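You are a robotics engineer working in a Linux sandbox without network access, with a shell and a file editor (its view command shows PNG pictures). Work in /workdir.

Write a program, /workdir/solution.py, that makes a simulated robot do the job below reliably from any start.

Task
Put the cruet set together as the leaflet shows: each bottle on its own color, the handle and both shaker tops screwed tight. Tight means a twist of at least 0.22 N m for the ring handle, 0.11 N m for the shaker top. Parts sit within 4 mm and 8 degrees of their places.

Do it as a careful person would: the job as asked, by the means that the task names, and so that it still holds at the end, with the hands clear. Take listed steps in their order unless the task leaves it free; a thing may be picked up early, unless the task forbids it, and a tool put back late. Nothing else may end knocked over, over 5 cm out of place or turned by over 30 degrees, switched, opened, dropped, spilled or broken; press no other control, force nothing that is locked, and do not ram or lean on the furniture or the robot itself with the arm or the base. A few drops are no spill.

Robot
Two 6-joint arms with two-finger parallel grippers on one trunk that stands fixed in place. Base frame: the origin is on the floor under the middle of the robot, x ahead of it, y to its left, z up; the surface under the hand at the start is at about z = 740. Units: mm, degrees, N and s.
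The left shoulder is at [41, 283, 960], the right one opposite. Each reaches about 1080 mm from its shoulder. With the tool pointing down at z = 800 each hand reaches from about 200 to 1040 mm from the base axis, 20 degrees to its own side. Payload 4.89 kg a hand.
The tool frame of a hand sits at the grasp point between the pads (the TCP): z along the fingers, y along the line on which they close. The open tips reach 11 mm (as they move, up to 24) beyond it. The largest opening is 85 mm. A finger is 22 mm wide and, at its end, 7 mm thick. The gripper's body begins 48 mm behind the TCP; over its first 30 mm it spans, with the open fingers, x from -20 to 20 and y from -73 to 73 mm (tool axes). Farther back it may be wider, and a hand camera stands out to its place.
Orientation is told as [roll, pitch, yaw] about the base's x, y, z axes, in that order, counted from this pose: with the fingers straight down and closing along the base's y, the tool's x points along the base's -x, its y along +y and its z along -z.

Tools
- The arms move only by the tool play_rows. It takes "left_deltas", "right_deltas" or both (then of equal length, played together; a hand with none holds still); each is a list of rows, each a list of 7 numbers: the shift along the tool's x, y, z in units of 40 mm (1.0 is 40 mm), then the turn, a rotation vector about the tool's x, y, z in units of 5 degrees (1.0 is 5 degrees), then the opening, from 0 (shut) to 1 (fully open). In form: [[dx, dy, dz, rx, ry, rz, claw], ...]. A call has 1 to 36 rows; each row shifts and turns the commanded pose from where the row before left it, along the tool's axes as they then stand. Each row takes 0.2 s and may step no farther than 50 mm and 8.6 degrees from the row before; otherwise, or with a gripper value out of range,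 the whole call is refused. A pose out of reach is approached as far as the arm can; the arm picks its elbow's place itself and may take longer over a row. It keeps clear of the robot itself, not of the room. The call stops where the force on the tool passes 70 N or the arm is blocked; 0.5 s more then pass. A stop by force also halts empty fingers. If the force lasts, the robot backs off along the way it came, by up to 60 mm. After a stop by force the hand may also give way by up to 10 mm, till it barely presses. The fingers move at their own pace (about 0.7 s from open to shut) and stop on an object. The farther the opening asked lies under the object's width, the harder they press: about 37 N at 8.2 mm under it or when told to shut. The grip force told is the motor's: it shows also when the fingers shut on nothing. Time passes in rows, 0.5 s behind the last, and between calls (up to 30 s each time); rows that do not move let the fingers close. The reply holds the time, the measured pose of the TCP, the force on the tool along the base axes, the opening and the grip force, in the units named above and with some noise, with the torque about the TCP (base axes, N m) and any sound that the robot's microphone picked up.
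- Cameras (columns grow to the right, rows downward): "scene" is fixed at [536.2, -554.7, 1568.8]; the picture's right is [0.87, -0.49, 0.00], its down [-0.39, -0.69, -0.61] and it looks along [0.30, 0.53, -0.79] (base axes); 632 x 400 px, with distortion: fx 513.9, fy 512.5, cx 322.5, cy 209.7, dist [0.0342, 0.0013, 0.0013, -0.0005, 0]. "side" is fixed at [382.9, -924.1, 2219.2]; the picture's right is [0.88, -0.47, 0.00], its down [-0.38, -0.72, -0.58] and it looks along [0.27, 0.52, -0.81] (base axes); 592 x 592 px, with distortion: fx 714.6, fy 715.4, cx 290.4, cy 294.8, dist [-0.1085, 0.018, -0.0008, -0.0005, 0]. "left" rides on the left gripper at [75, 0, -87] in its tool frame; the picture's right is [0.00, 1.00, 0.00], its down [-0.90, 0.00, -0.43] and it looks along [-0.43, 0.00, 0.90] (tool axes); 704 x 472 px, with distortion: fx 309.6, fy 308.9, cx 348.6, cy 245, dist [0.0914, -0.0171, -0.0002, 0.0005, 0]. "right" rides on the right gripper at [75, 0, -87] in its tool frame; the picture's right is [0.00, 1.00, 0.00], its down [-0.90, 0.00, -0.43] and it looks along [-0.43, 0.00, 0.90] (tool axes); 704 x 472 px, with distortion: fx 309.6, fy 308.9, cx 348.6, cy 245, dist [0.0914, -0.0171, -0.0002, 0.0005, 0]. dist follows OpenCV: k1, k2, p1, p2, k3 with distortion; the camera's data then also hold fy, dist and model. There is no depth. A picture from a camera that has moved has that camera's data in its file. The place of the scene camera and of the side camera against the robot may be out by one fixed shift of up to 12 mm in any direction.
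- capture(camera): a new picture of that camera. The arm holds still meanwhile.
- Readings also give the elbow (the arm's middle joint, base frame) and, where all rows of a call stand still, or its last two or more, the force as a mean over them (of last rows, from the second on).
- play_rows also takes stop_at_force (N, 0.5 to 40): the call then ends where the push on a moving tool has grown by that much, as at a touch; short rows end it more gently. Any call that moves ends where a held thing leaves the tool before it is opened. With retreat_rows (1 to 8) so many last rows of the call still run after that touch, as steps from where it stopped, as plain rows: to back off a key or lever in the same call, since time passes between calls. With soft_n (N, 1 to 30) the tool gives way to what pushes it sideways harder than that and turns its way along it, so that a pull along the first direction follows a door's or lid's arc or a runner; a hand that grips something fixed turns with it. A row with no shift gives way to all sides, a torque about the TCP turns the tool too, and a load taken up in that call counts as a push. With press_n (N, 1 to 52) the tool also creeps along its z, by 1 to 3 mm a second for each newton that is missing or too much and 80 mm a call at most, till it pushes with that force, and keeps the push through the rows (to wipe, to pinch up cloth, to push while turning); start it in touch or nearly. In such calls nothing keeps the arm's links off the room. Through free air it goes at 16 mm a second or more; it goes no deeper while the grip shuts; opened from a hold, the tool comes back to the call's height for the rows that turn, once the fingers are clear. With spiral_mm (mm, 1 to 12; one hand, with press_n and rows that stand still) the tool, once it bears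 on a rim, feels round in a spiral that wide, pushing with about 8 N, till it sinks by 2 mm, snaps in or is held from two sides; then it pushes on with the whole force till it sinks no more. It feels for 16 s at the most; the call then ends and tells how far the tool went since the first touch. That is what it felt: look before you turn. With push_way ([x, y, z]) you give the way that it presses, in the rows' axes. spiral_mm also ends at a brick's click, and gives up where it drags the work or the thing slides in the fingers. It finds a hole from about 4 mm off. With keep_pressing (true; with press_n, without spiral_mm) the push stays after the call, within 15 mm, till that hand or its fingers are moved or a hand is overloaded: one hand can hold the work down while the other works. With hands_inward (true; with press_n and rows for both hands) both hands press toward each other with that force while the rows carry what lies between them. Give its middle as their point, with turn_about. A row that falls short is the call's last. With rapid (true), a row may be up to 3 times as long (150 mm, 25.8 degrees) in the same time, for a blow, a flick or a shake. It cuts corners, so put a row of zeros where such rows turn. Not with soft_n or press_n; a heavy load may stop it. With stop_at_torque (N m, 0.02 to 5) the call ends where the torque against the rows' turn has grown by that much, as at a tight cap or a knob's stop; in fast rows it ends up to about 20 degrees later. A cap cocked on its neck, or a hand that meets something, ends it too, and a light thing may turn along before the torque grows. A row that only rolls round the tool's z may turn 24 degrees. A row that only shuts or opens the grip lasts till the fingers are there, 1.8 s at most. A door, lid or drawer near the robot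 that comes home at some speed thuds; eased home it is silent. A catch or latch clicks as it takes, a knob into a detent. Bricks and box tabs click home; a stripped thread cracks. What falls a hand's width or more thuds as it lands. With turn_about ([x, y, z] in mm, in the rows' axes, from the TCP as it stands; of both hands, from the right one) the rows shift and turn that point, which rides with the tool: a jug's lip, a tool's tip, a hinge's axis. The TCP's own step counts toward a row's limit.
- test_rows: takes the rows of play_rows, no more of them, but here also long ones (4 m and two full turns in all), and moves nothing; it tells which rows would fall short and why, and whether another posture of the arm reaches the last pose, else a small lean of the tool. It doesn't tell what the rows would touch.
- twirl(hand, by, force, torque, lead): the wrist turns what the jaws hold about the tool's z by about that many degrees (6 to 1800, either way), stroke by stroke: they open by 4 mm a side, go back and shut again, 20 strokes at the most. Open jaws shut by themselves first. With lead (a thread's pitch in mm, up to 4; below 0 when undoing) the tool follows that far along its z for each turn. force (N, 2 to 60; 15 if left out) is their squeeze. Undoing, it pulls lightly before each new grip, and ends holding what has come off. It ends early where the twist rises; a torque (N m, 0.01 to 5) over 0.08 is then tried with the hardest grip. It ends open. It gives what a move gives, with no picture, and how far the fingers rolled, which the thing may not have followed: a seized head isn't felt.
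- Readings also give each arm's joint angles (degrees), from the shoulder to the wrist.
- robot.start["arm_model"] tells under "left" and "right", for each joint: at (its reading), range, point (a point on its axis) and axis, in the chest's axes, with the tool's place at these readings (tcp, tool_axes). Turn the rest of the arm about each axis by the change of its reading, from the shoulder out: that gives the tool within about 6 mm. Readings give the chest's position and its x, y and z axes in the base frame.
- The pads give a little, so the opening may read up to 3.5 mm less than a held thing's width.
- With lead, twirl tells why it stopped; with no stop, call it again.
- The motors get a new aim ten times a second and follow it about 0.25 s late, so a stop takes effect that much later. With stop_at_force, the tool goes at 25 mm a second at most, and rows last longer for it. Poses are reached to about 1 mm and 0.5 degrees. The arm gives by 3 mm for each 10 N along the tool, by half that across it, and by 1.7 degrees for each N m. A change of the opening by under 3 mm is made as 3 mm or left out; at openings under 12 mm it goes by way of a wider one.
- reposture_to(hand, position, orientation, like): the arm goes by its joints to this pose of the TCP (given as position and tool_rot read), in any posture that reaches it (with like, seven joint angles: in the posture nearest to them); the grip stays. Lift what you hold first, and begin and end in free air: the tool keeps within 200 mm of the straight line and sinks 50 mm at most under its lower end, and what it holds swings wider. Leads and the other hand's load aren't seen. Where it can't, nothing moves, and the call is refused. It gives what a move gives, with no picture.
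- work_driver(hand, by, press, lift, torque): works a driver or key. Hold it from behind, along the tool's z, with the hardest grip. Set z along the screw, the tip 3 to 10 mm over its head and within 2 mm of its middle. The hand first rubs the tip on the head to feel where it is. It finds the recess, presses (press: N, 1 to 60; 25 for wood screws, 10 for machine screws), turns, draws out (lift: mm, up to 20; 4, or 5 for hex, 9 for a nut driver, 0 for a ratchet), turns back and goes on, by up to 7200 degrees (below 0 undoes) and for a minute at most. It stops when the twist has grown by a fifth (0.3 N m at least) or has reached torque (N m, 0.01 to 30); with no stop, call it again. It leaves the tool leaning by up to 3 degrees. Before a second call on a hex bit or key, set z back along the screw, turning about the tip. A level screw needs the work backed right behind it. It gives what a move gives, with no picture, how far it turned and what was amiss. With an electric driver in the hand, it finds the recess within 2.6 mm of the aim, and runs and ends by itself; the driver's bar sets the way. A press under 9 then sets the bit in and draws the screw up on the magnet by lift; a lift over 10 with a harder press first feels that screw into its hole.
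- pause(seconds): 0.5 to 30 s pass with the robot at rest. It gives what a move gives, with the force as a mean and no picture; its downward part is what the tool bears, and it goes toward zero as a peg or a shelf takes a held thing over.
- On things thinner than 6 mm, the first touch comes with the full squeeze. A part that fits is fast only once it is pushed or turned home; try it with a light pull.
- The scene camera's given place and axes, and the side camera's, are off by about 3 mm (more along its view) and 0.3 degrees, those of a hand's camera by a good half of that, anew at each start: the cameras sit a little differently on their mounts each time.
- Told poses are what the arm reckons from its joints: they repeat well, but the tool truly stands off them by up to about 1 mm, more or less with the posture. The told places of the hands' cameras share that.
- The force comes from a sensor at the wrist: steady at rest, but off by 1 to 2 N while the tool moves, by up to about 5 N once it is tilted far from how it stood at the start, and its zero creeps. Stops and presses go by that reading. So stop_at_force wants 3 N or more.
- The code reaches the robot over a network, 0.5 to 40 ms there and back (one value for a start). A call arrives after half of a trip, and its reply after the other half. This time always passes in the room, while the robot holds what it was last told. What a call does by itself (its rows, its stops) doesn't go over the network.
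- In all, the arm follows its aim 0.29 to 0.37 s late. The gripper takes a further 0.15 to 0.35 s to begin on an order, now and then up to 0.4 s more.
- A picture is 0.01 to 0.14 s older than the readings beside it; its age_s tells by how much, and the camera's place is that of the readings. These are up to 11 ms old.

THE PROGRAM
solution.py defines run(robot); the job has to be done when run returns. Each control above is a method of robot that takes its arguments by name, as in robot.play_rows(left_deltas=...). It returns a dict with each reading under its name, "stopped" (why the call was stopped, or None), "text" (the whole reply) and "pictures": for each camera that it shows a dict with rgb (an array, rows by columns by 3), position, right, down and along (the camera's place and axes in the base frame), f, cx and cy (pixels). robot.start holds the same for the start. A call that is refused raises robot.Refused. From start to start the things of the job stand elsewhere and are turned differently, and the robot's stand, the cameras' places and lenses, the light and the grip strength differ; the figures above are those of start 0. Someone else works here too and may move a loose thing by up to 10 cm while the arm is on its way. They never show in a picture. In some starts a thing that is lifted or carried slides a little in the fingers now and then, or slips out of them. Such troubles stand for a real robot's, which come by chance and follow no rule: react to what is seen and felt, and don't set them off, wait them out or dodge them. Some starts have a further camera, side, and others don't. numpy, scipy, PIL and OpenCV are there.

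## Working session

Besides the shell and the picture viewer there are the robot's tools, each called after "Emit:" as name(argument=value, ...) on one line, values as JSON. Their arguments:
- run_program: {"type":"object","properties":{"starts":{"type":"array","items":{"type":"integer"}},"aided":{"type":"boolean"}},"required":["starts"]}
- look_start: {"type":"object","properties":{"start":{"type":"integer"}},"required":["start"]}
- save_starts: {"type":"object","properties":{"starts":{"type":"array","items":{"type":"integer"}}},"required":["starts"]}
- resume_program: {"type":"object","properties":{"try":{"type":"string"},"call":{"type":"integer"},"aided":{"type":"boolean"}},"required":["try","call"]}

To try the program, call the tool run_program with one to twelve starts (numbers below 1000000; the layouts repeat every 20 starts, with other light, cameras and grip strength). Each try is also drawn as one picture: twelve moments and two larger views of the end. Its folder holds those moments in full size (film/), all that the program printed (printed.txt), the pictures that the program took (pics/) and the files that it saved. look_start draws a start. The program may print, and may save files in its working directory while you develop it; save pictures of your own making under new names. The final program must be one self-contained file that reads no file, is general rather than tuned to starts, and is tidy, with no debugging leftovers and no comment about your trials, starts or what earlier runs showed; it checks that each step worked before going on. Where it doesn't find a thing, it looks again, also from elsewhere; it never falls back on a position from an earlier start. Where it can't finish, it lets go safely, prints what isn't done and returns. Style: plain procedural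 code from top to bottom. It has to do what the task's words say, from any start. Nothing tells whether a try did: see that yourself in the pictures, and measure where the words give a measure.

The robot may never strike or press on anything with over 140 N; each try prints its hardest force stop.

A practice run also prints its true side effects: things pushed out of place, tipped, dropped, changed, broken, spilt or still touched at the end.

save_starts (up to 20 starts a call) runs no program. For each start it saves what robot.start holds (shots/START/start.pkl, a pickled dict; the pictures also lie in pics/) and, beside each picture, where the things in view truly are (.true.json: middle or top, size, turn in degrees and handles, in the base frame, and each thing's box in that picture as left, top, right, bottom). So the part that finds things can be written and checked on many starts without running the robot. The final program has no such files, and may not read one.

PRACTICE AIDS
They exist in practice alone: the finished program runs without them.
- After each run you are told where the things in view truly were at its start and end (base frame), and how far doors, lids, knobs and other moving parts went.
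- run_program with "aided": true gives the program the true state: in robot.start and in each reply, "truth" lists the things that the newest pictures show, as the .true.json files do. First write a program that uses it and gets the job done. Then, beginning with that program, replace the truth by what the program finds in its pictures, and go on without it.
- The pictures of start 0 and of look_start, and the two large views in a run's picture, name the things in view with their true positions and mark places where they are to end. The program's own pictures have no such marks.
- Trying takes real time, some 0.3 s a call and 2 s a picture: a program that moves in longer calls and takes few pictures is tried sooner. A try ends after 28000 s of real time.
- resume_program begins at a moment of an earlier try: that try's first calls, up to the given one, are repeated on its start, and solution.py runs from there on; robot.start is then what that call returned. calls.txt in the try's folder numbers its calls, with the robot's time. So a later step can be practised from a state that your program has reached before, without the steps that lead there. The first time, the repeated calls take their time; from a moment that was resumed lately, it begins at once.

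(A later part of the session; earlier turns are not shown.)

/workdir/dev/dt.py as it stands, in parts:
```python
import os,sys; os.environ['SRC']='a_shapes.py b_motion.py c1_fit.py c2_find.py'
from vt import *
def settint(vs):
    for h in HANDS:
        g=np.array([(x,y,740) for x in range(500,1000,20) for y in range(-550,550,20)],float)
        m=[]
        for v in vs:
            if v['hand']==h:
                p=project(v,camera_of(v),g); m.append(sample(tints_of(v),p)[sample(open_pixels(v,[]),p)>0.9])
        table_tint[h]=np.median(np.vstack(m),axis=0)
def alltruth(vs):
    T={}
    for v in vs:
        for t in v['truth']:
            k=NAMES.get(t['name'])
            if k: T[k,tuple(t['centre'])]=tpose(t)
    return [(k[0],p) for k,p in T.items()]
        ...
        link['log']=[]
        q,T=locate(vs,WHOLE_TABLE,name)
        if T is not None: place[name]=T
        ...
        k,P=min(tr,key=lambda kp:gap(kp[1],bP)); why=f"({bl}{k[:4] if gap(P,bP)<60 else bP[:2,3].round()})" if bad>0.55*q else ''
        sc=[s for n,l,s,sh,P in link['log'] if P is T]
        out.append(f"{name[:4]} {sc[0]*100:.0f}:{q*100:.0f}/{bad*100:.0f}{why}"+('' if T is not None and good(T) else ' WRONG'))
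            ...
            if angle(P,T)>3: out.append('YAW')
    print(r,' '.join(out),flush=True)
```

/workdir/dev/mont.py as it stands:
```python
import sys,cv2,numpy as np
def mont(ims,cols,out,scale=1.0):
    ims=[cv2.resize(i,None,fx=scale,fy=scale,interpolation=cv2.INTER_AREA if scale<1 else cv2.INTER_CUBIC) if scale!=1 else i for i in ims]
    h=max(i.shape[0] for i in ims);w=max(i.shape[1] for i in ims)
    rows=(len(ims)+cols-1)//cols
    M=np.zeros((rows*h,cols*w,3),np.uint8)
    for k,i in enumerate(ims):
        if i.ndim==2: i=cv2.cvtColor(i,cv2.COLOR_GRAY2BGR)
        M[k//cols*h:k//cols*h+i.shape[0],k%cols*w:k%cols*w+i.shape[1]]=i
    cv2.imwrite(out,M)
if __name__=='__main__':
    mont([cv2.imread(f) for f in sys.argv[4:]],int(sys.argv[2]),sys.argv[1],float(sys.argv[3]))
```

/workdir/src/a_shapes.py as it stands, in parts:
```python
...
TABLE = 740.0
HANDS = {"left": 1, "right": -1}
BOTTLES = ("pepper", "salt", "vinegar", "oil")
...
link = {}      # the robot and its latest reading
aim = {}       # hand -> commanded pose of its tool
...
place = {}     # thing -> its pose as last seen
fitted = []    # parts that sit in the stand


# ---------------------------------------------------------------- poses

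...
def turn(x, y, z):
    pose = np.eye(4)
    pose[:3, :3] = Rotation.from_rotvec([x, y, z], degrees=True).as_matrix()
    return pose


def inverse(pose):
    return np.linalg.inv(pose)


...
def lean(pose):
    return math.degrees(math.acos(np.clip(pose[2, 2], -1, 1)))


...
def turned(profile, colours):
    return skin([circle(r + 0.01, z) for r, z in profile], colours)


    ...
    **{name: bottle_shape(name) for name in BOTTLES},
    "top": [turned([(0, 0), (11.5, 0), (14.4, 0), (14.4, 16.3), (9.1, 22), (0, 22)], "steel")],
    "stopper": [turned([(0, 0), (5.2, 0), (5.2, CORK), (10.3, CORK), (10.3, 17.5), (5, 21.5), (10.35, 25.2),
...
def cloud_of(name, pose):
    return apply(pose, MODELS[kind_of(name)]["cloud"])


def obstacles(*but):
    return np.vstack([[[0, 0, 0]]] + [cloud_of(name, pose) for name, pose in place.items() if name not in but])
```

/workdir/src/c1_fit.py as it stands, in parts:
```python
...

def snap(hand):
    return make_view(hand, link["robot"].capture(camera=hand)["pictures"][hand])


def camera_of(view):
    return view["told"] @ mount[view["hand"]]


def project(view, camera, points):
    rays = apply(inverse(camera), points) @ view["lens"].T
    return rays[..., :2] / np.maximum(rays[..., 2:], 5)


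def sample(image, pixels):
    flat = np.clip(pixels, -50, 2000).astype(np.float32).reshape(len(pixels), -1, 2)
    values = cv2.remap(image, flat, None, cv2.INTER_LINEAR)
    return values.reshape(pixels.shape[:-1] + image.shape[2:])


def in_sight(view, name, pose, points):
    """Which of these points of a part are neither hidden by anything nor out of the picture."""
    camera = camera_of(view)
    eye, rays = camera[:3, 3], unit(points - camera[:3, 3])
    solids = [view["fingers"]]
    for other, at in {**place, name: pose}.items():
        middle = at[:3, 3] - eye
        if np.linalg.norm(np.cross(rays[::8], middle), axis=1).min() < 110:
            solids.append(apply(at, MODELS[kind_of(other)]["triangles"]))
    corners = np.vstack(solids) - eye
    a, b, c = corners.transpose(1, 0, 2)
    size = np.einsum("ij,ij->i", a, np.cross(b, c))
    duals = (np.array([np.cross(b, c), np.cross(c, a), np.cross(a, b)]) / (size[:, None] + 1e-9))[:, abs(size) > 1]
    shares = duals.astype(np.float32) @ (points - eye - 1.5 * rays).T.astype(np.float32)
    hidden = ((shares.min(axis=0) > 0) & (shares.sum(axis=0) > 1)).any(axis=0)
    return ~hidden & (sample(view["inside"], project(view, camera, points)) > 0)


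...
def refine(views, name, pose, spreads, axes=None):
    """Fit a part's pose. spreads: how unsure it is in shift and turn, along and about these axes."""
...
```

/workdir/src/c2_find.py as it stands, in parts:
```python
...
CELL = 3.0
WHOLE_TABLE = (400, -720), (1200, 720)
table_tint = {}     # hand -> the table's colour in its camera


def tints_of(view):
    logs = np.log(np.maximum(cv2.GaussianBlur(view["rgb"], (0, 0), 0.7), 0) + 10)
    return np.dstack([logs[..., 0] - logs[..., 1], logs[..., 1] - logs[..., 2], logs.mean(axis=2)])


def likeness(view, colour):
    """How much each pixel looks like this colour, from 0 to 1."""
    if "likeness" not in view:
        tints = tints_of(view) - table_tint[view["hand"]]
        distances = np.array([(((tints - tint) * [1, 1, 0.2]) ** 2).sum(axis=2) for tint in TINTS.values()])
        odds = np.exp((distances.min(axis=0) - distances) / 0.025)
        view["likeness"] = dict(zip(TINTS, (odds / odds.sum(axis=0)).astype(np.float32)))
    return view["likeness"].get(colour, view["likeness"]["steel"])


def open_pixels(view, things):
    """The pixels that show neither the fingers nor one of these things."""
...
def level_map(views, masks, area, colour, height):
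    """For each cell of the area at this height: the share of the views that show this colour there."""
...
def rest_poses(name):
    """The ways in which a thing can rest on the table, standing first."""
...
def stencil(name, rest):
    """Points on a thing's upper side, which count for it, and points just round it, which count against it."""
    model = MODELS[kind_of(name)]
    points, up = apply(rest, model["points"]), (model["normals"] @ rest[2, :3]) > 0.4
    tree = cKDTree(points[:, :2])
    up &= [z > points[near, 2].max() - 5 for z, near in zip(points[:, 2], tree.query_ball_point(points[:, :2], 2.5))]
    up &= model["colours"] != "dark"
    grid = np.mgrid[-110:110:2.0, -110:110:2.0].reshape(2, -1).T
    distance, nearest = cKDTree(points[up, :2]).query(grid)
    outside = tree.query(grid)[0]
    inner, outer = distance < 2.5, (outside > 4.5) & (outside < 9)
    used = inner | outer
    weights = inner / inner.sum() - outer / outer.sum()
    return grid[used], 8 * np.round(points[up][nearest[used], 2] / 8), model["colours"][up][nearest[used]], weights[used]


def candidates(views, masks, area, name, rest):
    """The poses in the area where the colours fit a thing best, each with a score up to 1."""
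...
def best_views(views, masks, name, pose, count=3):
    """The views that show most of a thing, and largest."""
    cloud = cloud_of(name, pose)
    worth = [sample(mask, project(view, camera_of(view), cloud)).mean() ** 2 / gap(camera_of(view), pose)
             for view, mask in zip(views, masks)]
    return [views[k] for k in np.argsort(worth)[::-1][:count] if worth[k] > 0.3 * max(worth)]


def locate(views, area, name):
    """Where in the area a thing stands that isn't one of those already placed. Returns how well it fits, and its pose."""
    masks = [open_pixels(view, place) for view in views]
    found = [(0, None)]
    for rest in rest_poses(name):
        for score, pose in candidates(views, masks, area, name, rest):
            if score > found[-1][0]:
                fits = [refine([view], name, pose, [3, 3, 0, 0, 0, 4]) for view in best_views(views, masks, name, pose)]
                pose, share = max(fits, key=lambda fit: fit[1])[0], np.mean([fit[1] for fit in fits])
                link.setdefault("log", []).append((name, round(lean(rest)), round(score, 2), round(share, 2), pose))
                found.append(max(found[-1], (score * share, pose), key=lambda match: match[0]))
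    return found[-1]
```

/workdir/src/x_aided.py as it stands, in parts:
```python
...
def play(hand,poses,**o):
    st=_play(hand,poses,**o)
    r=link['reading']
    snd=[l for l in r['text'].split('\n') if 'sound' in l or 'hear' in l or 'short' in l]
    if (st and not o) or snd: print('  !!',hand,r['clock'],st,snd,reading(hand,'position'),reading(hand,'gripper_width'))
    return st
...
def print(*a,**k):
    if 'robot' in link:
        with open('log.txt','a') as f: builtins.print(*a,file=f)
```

```bash
cd /workdir/src; python3 - <<'E'
s=open('a_shapes.py').read()
s=s.replace('''"top": [turned([(0, 0), (11.5, 0), (14.4, 0), (14.4, 16.3), (9.1, 22), (0, 22)], "steel")],''','''"top": [turned([(0, 16), (11.2, 16), (11.2, 0), (14.4, 0), (14.4, 16.3), (9.1, 22), (0, 22)], "steel")],''')
s=s.replace('''    return np.vstack([[[0, 0, 0]]] + [cloud_of(name, pose) for name, pose in place.items() if name not in but])''','''    return np.vstack([table["clutter"]] + [cloud_of(name, pose) for name, pose in place.items() if name not in but])''')
s=s.replace('''fitted = []    # parts that sit in the stand
''','''fitted = []    # parts that sit in the stand
missed = {}    # part -> where it was when it went missing
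table = {"clutter": np.zeros((1, 3))}     # what is known of the table: its colour, its extent, other things on it
''')
open('a_shapes.py','w').write(s)

s=open('c1_fit.py').read()
s=s.replace('''def snap(hand):
    return''','''def snap(hand):
    play(hand, [aim[hand]])
    return''')
s=s.replace('''    for other, at in {**place, name: pose}.items():
        middle''','''    for other, at in {**place, name: pose}.items():
        if name == "base" and other in fitted:
            at = pose @ inverse(place["base"]) @ at
        middle''')
open('c1_fit.py','w').write(s)

s=open('c2_find.py').read()
s=s.replace('''table_tint = {}     # hand -> the table's colour in its camera
''','').replace('table_tint[view["hand"]]','table[view["hand"]]')
s=s.replace('''    used = inner | outer
    weights = inner / inner.sum() - outer / outer.sum()
    return grid[used], 8 * np.round(points[up][nearest[used], 2] / 8), model["colours"][up][nearest[used]], weights[used]
''','''    used, levels = inner | outer, np.array([0.25, 0.6, 1] if name in BOTTLES else [1])
    weights = (inner / inner.sum() - outer / outer.sum())[used] / len(levels)
    heights = 8 * np.round(np.outer(points[up][nearest[used], 2], levels).ravel() / 8)
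    spots, colours, weights = (np.repeat(values, len(levels), axis=0) for values in
                               (grid[used], model["colours"][up][nearest[used]], weights))
    return spots, heights, colours, weights
''')
s=s[:s.index('def locate(')]+'''def locate(views, area, name):
    """The pose of a thing in the area, apart from those already placed; None if nothing fits well enough."""
    masks = [open_pixels(view, [other for other in place if name != "base" or other not in stand()]) for view in views]
    best, found = 0.1, None
    for rest in rest_poses(name):
        for score, pose in candidates(views, masks, area, name, rest):
            score *= 0.85 if lean(rest) > 120 else 1
            if 0.8 * score > best:
                fits = [refine([view], name, pose, [3, 3, 0, 0, 0, 5]) for view in best_views(views, masks, name, pose)]
                match = score * np.mean([share for _, share in fits])
                link.setdefault("log", []).append((name, round(lean(rest)), score, match / score, max(fits, key=lambda fit: fit[1])[0]))
                if match > best:
                    best, found = match, max(fits, key=lambda fit: fit[1])[0]
    return found


def stand():
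    return ["base"] + fitted


def note(name, pose):
    """Keep a thing's pose. What is fitted goes along with the base."""
    if name == "base":
        place.update({part: pose @ inverse(place["base"]) @ place[part] for part in fitted})
    place[name] = pose
    missed.pop(name, None)


def learn_table_colour(views):
    ground = np.c_[np.mgrid[500:1000:20, -550:550:20].reshape(2, -1).T, np.full(25 * 55, TABLE)]
    tints = [sample(tints_of(view), pixels)[sample(open_pixels(view, []), pixels) > 0.9]
             for view in views for pixels in [project(view, camera_of(view), ground)]]
    table[views[0]["hand"]] = np.median(np.vstack(tints), axis=0)


def chart_table(views):
    """Map how far the table reaches, and heap obstacle points over large white things such as the leaflet."""
    masks = [open_pixels(view, place) for view in views]
    bare, white = (level_map(views, masks, WHOLE_TABLE, colour, TABLE) for colour in ("table", "steel"))
    extent = ndimage.binary_fill_holes(ndimage.binary_opening(bare > 0.2, iterations=3))
    table["margin"] = CELL * ndimage.distance_transform_edt(np.pad(extent, 1))[1:-1, 1:-1]
    paper = ndimage.binary_closing(np.pad((white > 0.3) & (bare < 0.3), 30, mode="edge"), iterations=12)
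    paper = ndimage.binary_opening(paper, iterations=20)
    heights = np.minimum(3 * CELL * ndimage.distance_transform_edt(paper), 220)[30:-30:3, 30:-30:3]
    rows, columns = np.nonzero(heights)
    heap = np.c_[WHOLE_TABLE[0] + 3 * CELL * np.c_[columns, rows], TABLE + heights[rows, columns]]
    table["clutter"] = np.r_[np.zeros((1, 3)), heap]


def table_margin(spots):
    columns, rows = np.int32((spots - WHOLE_TABLE[0]) / CELL).T
    return table["margin"][rows, columns]
'''
open('c2_find.py','w').write(s)
E
cd ../dev; python3 - <<'E'
s=open('dt.py').read()
s=s[:s.index('def settint')]+'''def settint(vs):
    for h in HANDS: learn_table_colour([v for v in vs if v['hand']==h])
'''+s[s.index('def alltruth'):]
s=s.replace("q,T=locate(vs,WHOLE_TABLE,name)","T=locate(vs,WHOLE_TABLE,name); q=max([s*sh for n,l,s,sh,P in link['log']]+[0])")
s=s.replace("sc=[s for n,l,s,sh,P in link['log'] if P is T]","sc=[s for n,l,s,sh,P in link['log'] if P is T]+[0]")
s=s.replace("    print(r,' '.join(out),flush=True)","""    print(r,' '.join(out),flush=True)
    chart_table(vs); masks=[open_pixels(v,place) for v in vs]
    bare,white=(level_map(vs,masks,WHOLE_TABLE,c,TABLE) for c in('table','steel'))
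    H=np.zeros_like(bare); c=table['clutter'][1:]; ij=np.int32((c[:,:2]-WHOLE_TABLE[0])/CELL); H[ij[:,1],ij[:,0]]=0.3+(c[:,2]-TABLE)/300
    im=np.uint8(255*np.clip(np.dstack([white,bare*.7,cv2.dilate(H,np.ones((3,3)))]),0,1)); im[(table['margin']>0)&(table['margin']<4)]=255
    cv2.imwrite(f'/tmp/chart{r}.png',im)""")
open('dt.py','w').write(s)
E
export OMP_NUM_THREADS=1; time (python3 dt.py 1 2 3 4 5 6 > /tmp/o1 2>&1 &  python3 dt.py 7 8 9 10 11 12 > /tmp/o2 2>&1; wait); cat /tmp/o1 /tmp/o2; python3 mont.py m1.png 6 1 /tmp/chart{1,2,3,4,5,6,7,8,9,10,11,12}.png
```

```text
1 oil 41:17/6 pepp 45:23/4 vine 46:19/3 base 83:41/0 fram 79:52/0 salt 46:22/8 hold 49:38/0 hand 63:21/6 top1 72:42/13 top2 70:40/12 stop 72:37/4 stop 66:31/4
2 oil 43:14/4 pepp 42:11/5 vine 36:14/5 base 80:40/0 fram 84:48/0 salt 39:20/9 hold 51:40/0 hand 64:20/6 top1 63:36/10 top2 59:32/9 stop 67:34/0 stop 61:32/0
3 oil 0:8/5 WRONG pepp 0:9/7(90pepp) WRONG vine 33:12/5 base 81:38/0 fram 79:46/0 salt 34:10/8(90[1110.  426.]) hold 53:38/0 hand 54:21/6 top1 68:41/15 top2 66:41/11 stop 62:30/0 stop 70:29/2
4 oil 42:17/3 pepp 48:19/8 vine 45:24/7 base 78:42/0 fram 82:54/0 salt 48:25/12 hold 55:41/0 hand 59:18/5 top1 63:38/12 top2 63:37/12 stop 73:38/0 stop 70:37/0
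5 oil 44:10/5 pepp 46:12/8(90pepp) vine 37:19/5 base 77:39/0 fram 78:47/0 salt 41:23/5 hold 53:37/0 hand 64:19/9 top1 61:36/17 top2 63:35/11 stop 63:30/3 stop 61:29/3
6 oil 48:28/6 pepp 46:22/4 vine 45:25/4 base 82:44/0 fram 83:56/0 salt 46:25/8 hold 47:38/0 hand 67:22/10 top1 65:42/18 top2 66:41/14 stop 75:36/3 stop 62:27/4
7 oil 43:20/6 pepp 44:21/7 vine 44:23/6 base 78:42/0 fram 78:49/0 salt 47:25/8 hold 26:21/0 hand 59:24/7 top1 57:36/9 top2 58:36/19 stop 64:35/3 stop 64:34/3
8 oil 42:20/6 pepp 52:19/6 vine 37:24/6 base 80:41/0 fram 75:47/0 salt 41:24/6 hold 53:42/0 hand 65:25/7 top1 69:44/14 top2 69:42/17 stop 77:33/0 stop 72:32/0
9 oil 44:25/6 pepp 42:19/6 vine 45:21/8 base 83:40/0 fram 81:35/0 salt 42:22/5 hold 52:36/0 hand 64:21/11 top1 65:39/11 top2 62:38/9 stop 67:26/6 stop 63:23/6
10 oil 45:17/4 pepp 47:10/6(90pepp) vine 45:24/5 base 74:38/0 fram 75:46/0 salt 44:22/11 hold 54:43/0 hand 60:16/5 top1 64:39/20 top2 61:34/13 stop 74:32/5 stop 62:28/5
11 oil 46:18/4 pepp 45:18/7 vine 38:17/5 base 81:36/0 fram 76:43/0 salt 50:26/5 hold 49:36/0 hand 64:21/7 top1 69:41/14 top2 68:33/19(180top) stop 74:41/5 stop 68:34/6
12 oil 38:11/4 pepp 34:11/6(90pepp) vine 41:21/6 base 77:37/0 fram 69:39/0 salt 45:19/5 hold 47:32/0 hand 64:24/7 top1 71:42/22 top2 60:33/10 stop 79:38/0 stop 75:36/0
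real	3m26.503s
user	6m47.834s
sys	0m0.752s
```

View /workdir/dev/m1.png

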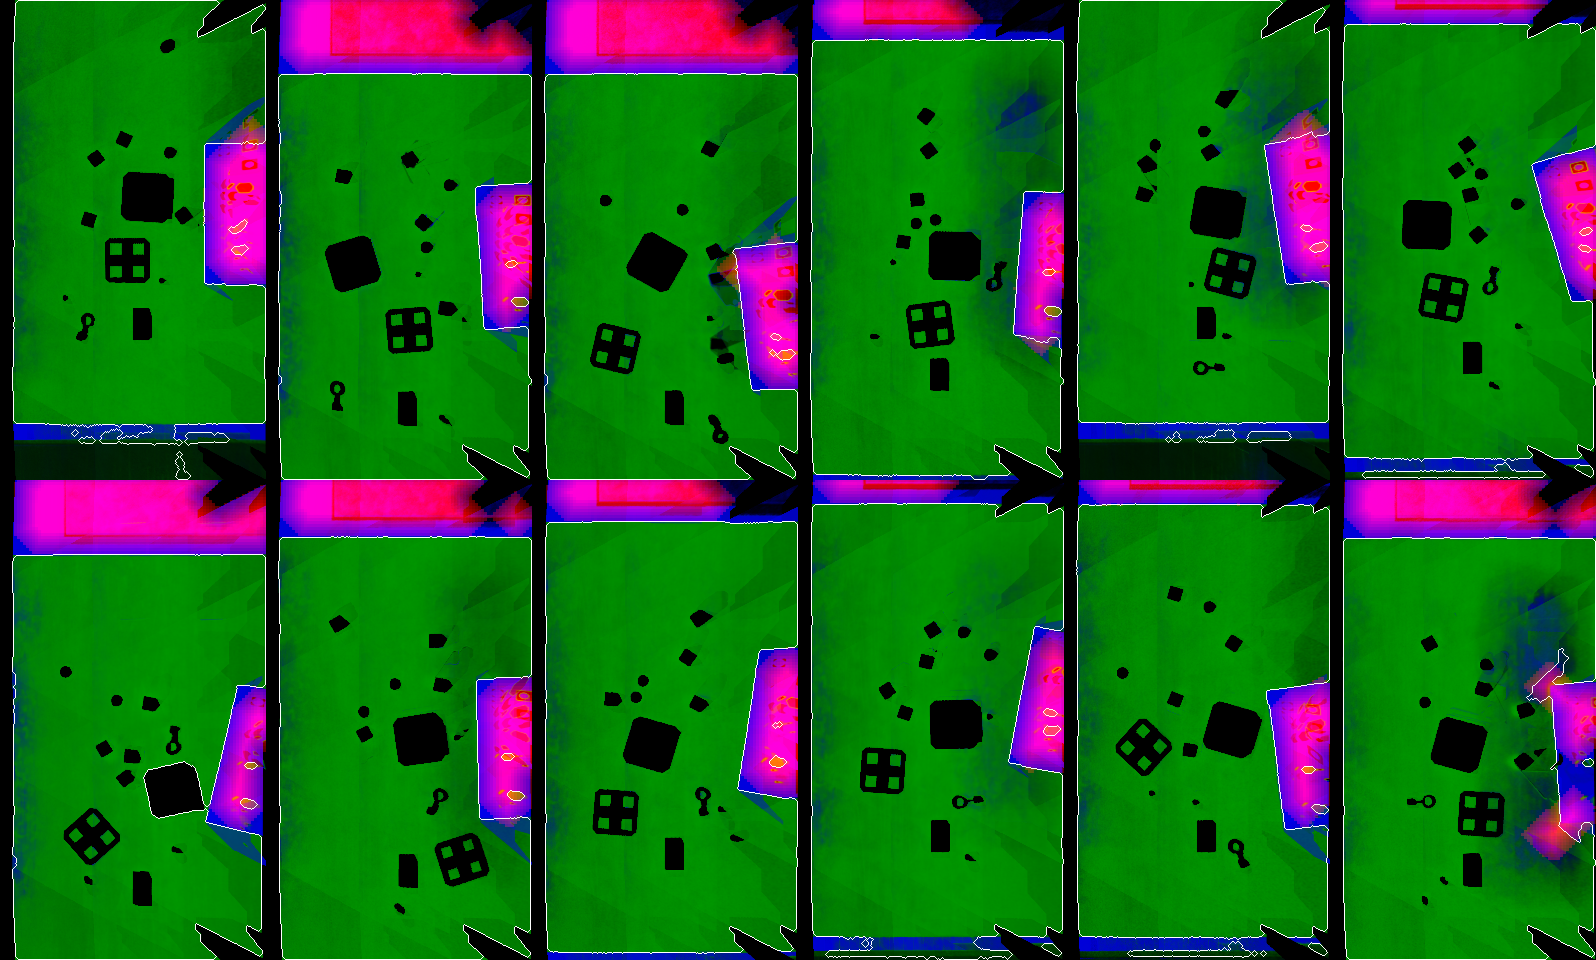

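```bash
cd /workdir/src; python3 - <<'E'
s=open('c2_find.py').read()
s=s.replace('[0.25, 0.6, 1] if','[0.3, 1] if')
s=s.replace('''                fits = [refine([view], name, pose, [3, 3, 0, 0, 0, 5]) for view in best_views(views, masks, name, pose)]
                match = score * np.mean([share for _, share in fits])
                link.setdefault("log", []).append((name, round(lean(rest)), score, match / score, max(fits, key=lambda fit: fit[1])[0]))
                if match > best:
                    best, found = match, max(fits, key=lambda fit: fit[1])[0]
    return found
''','''                pose, share = confirm(best_views(views, masks, name, pose), name, pose)
                link.setdefault("log", []).append((name, round(lean(rest)), score, share, pose))
                if score * share > best:
                    best, found = score * share, pose
    return found
''').replace('0.8 * score > best','0.65 * score > best')
s=s.replace('''def locate(''','''def confirm(views, name, pose):
    """Fit a roughly known pose to each view in turn. Returns the best fit and the mean share of matching edges."""
    if name in BOTTLES and lean(pose) < 30:
        fits = [refine(views[:1], name, pose @ turn(0, 0, yaw), [6, 6, 0, 0, 0, 8]) for yaw in (0, 30, 60)]
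        pose = max(fits, key=lambda fit: fit[1])[0]
    fits = [refine([view], name, pose, [3, 3, 0, 0, 0, 5]) for view in views]
    return max(fits, key=lambda fit: fit[1])[0], np.mean([share for _, share in fits])


def locate(''')
a=s.index('    extent = ndimage'); b=s.index('    rows, columns = np.nonzero(heights)')
s=s[:a]+'''    patches = ndimage.label(ndimage.binary_opening(bare > 0.2, iterations=3))[0]
    extent = ndimage.binary_fill_holes(patches == np.bincount(patches[patches > 0]).argmax())
    table["margin"] = CELL * ndimage.distance_transform_edt(np.pad(extent, 1))[1:-1, 1:-1]
    paper = ndimage.binary_opening((white > 0.7) & np.maximum.accumulate(extent, axis=1), iterations=3)
    paper = np.maximum.accumulate(paper & ~extent, axis=1)
    heights = np.minimum(3 * CELL * ndimage.distance_transform_edt(paper), 220)[::3, ::3]
'''+s[b:]
s=s.replace('and heap obstacle points over large white things such as the leaflet','and heap obstacle points over the white leaflet at its back')
open('c2_find.py','w').write(s)
E
cd ../dev; export OMP_NUM_THREADS=1; time (python3 dt.py 1 2 3 4 5 6 > /tmp/o1 2>&1 &  python3 dt.py 7 8 9 10 11 12 > /tmp/o2 2>&1; wait); cat /tmp/o1 /tmp/o2 | cut -c1-130; python3 mont.py m1.png 6 0.7 /tmp/chart{1,2,3,4,5,6,7,8,9,10,11,12}.png
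```

```text
1 oil 43:21/5 pepp 44:23/6 vine 49:22/4 base 83:41/0 fram 79:52/0 salt 49:24/7 hold 49:38/0 hand 63:21/6 top1 72:42/12 top2 70:40/
2 oil 47:28/4 pepp 43:22/4 vine 40:19/5 base 80:40/0 fram 84:48/0 salt 42:24/10 hold 51:40/0 hand 64:20/6 top1 63:36/0 top2 59:32/
3 oil 37:21/5 pepp 43:20/8 vine 34:21/4 base 81:38/0 fram 79:46/0 salt 35:17/8 hold 53:38/0 hand 54:21/5 top1 68:41/0 top2 66:41/0
4 oil 45:23/0 pepp 49:21/8 vine 45:25/6 base 78:42/0 fram 82:54/0 salt 50:27/11 hold 55:41/0 hand 59:18/5 top1 63:38/0 top2 63:37/
5 oil 46:25/5 pepp 45:20/8 vine 34:19/6 base 77:39/0 fram 78:47/0 salt 45:25/5 hold 53:37/0 hand 64:19/9 top1 63:37/0 top2 63:35/0
6 oil 50:29/0 pepp 47:24/4 vine 46:26/4 base 82:44/0 fram 83:56/0 salt 49:27/8 hold 47:38/0 hand 67:22/10 top1 65:42/0 top2 66:41/
7 oil 45:26/0 pepp 43:22/4 vine 45:26/5 base 78:42/0 fram 78:49/0 salt 48:26/8 hold 26:21/0 hand 59:24/3 top1 57:36/0 top2 58:36/0
8 oil 44:28/0 pepp 51:21/6 vine 40:27/6 base 80:42/0 fram 75:47/0 salt 47:27/5 hold 53:42/0 hand 65:25/4 top1 69:44/0 top2 69:42/0
9 oil 46:27/6 pepp 44:21/6 vine 47:26/7 base 83:40/0 fram 81:35/0 salt 47:25/5 hold 52:36/0 hand 64:21/11 top1 65:39/0 top2 62:38/
10 oil 48:27/0 pepp 47:22/6 vine 49:26/4 base 74:38/0 fram 75:46/0 salt 48:25/0 hold 54:43/0 hand 60:16/5 top1 64:39/20 top2 61:36
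11 oil 47:24/0 pepp 45:19/7 vine 40:20/4 base 81:36/0 fram 76:43/0 salt 53:27/9 hold 49:36/0 hand 64:21/7 top1 69:41/16 top2 68:33
12 oil 40:26/0 pepp 38:22/6 vine 42:24/24(0vine) WRONG base 77:37/0 fram 69:39/0 salt 47:21/6 hold 47:32/0 hand 64:24/2 top1 71:42
real	3m12.499s
user	6m20.679s
sys	0m0.854s
```

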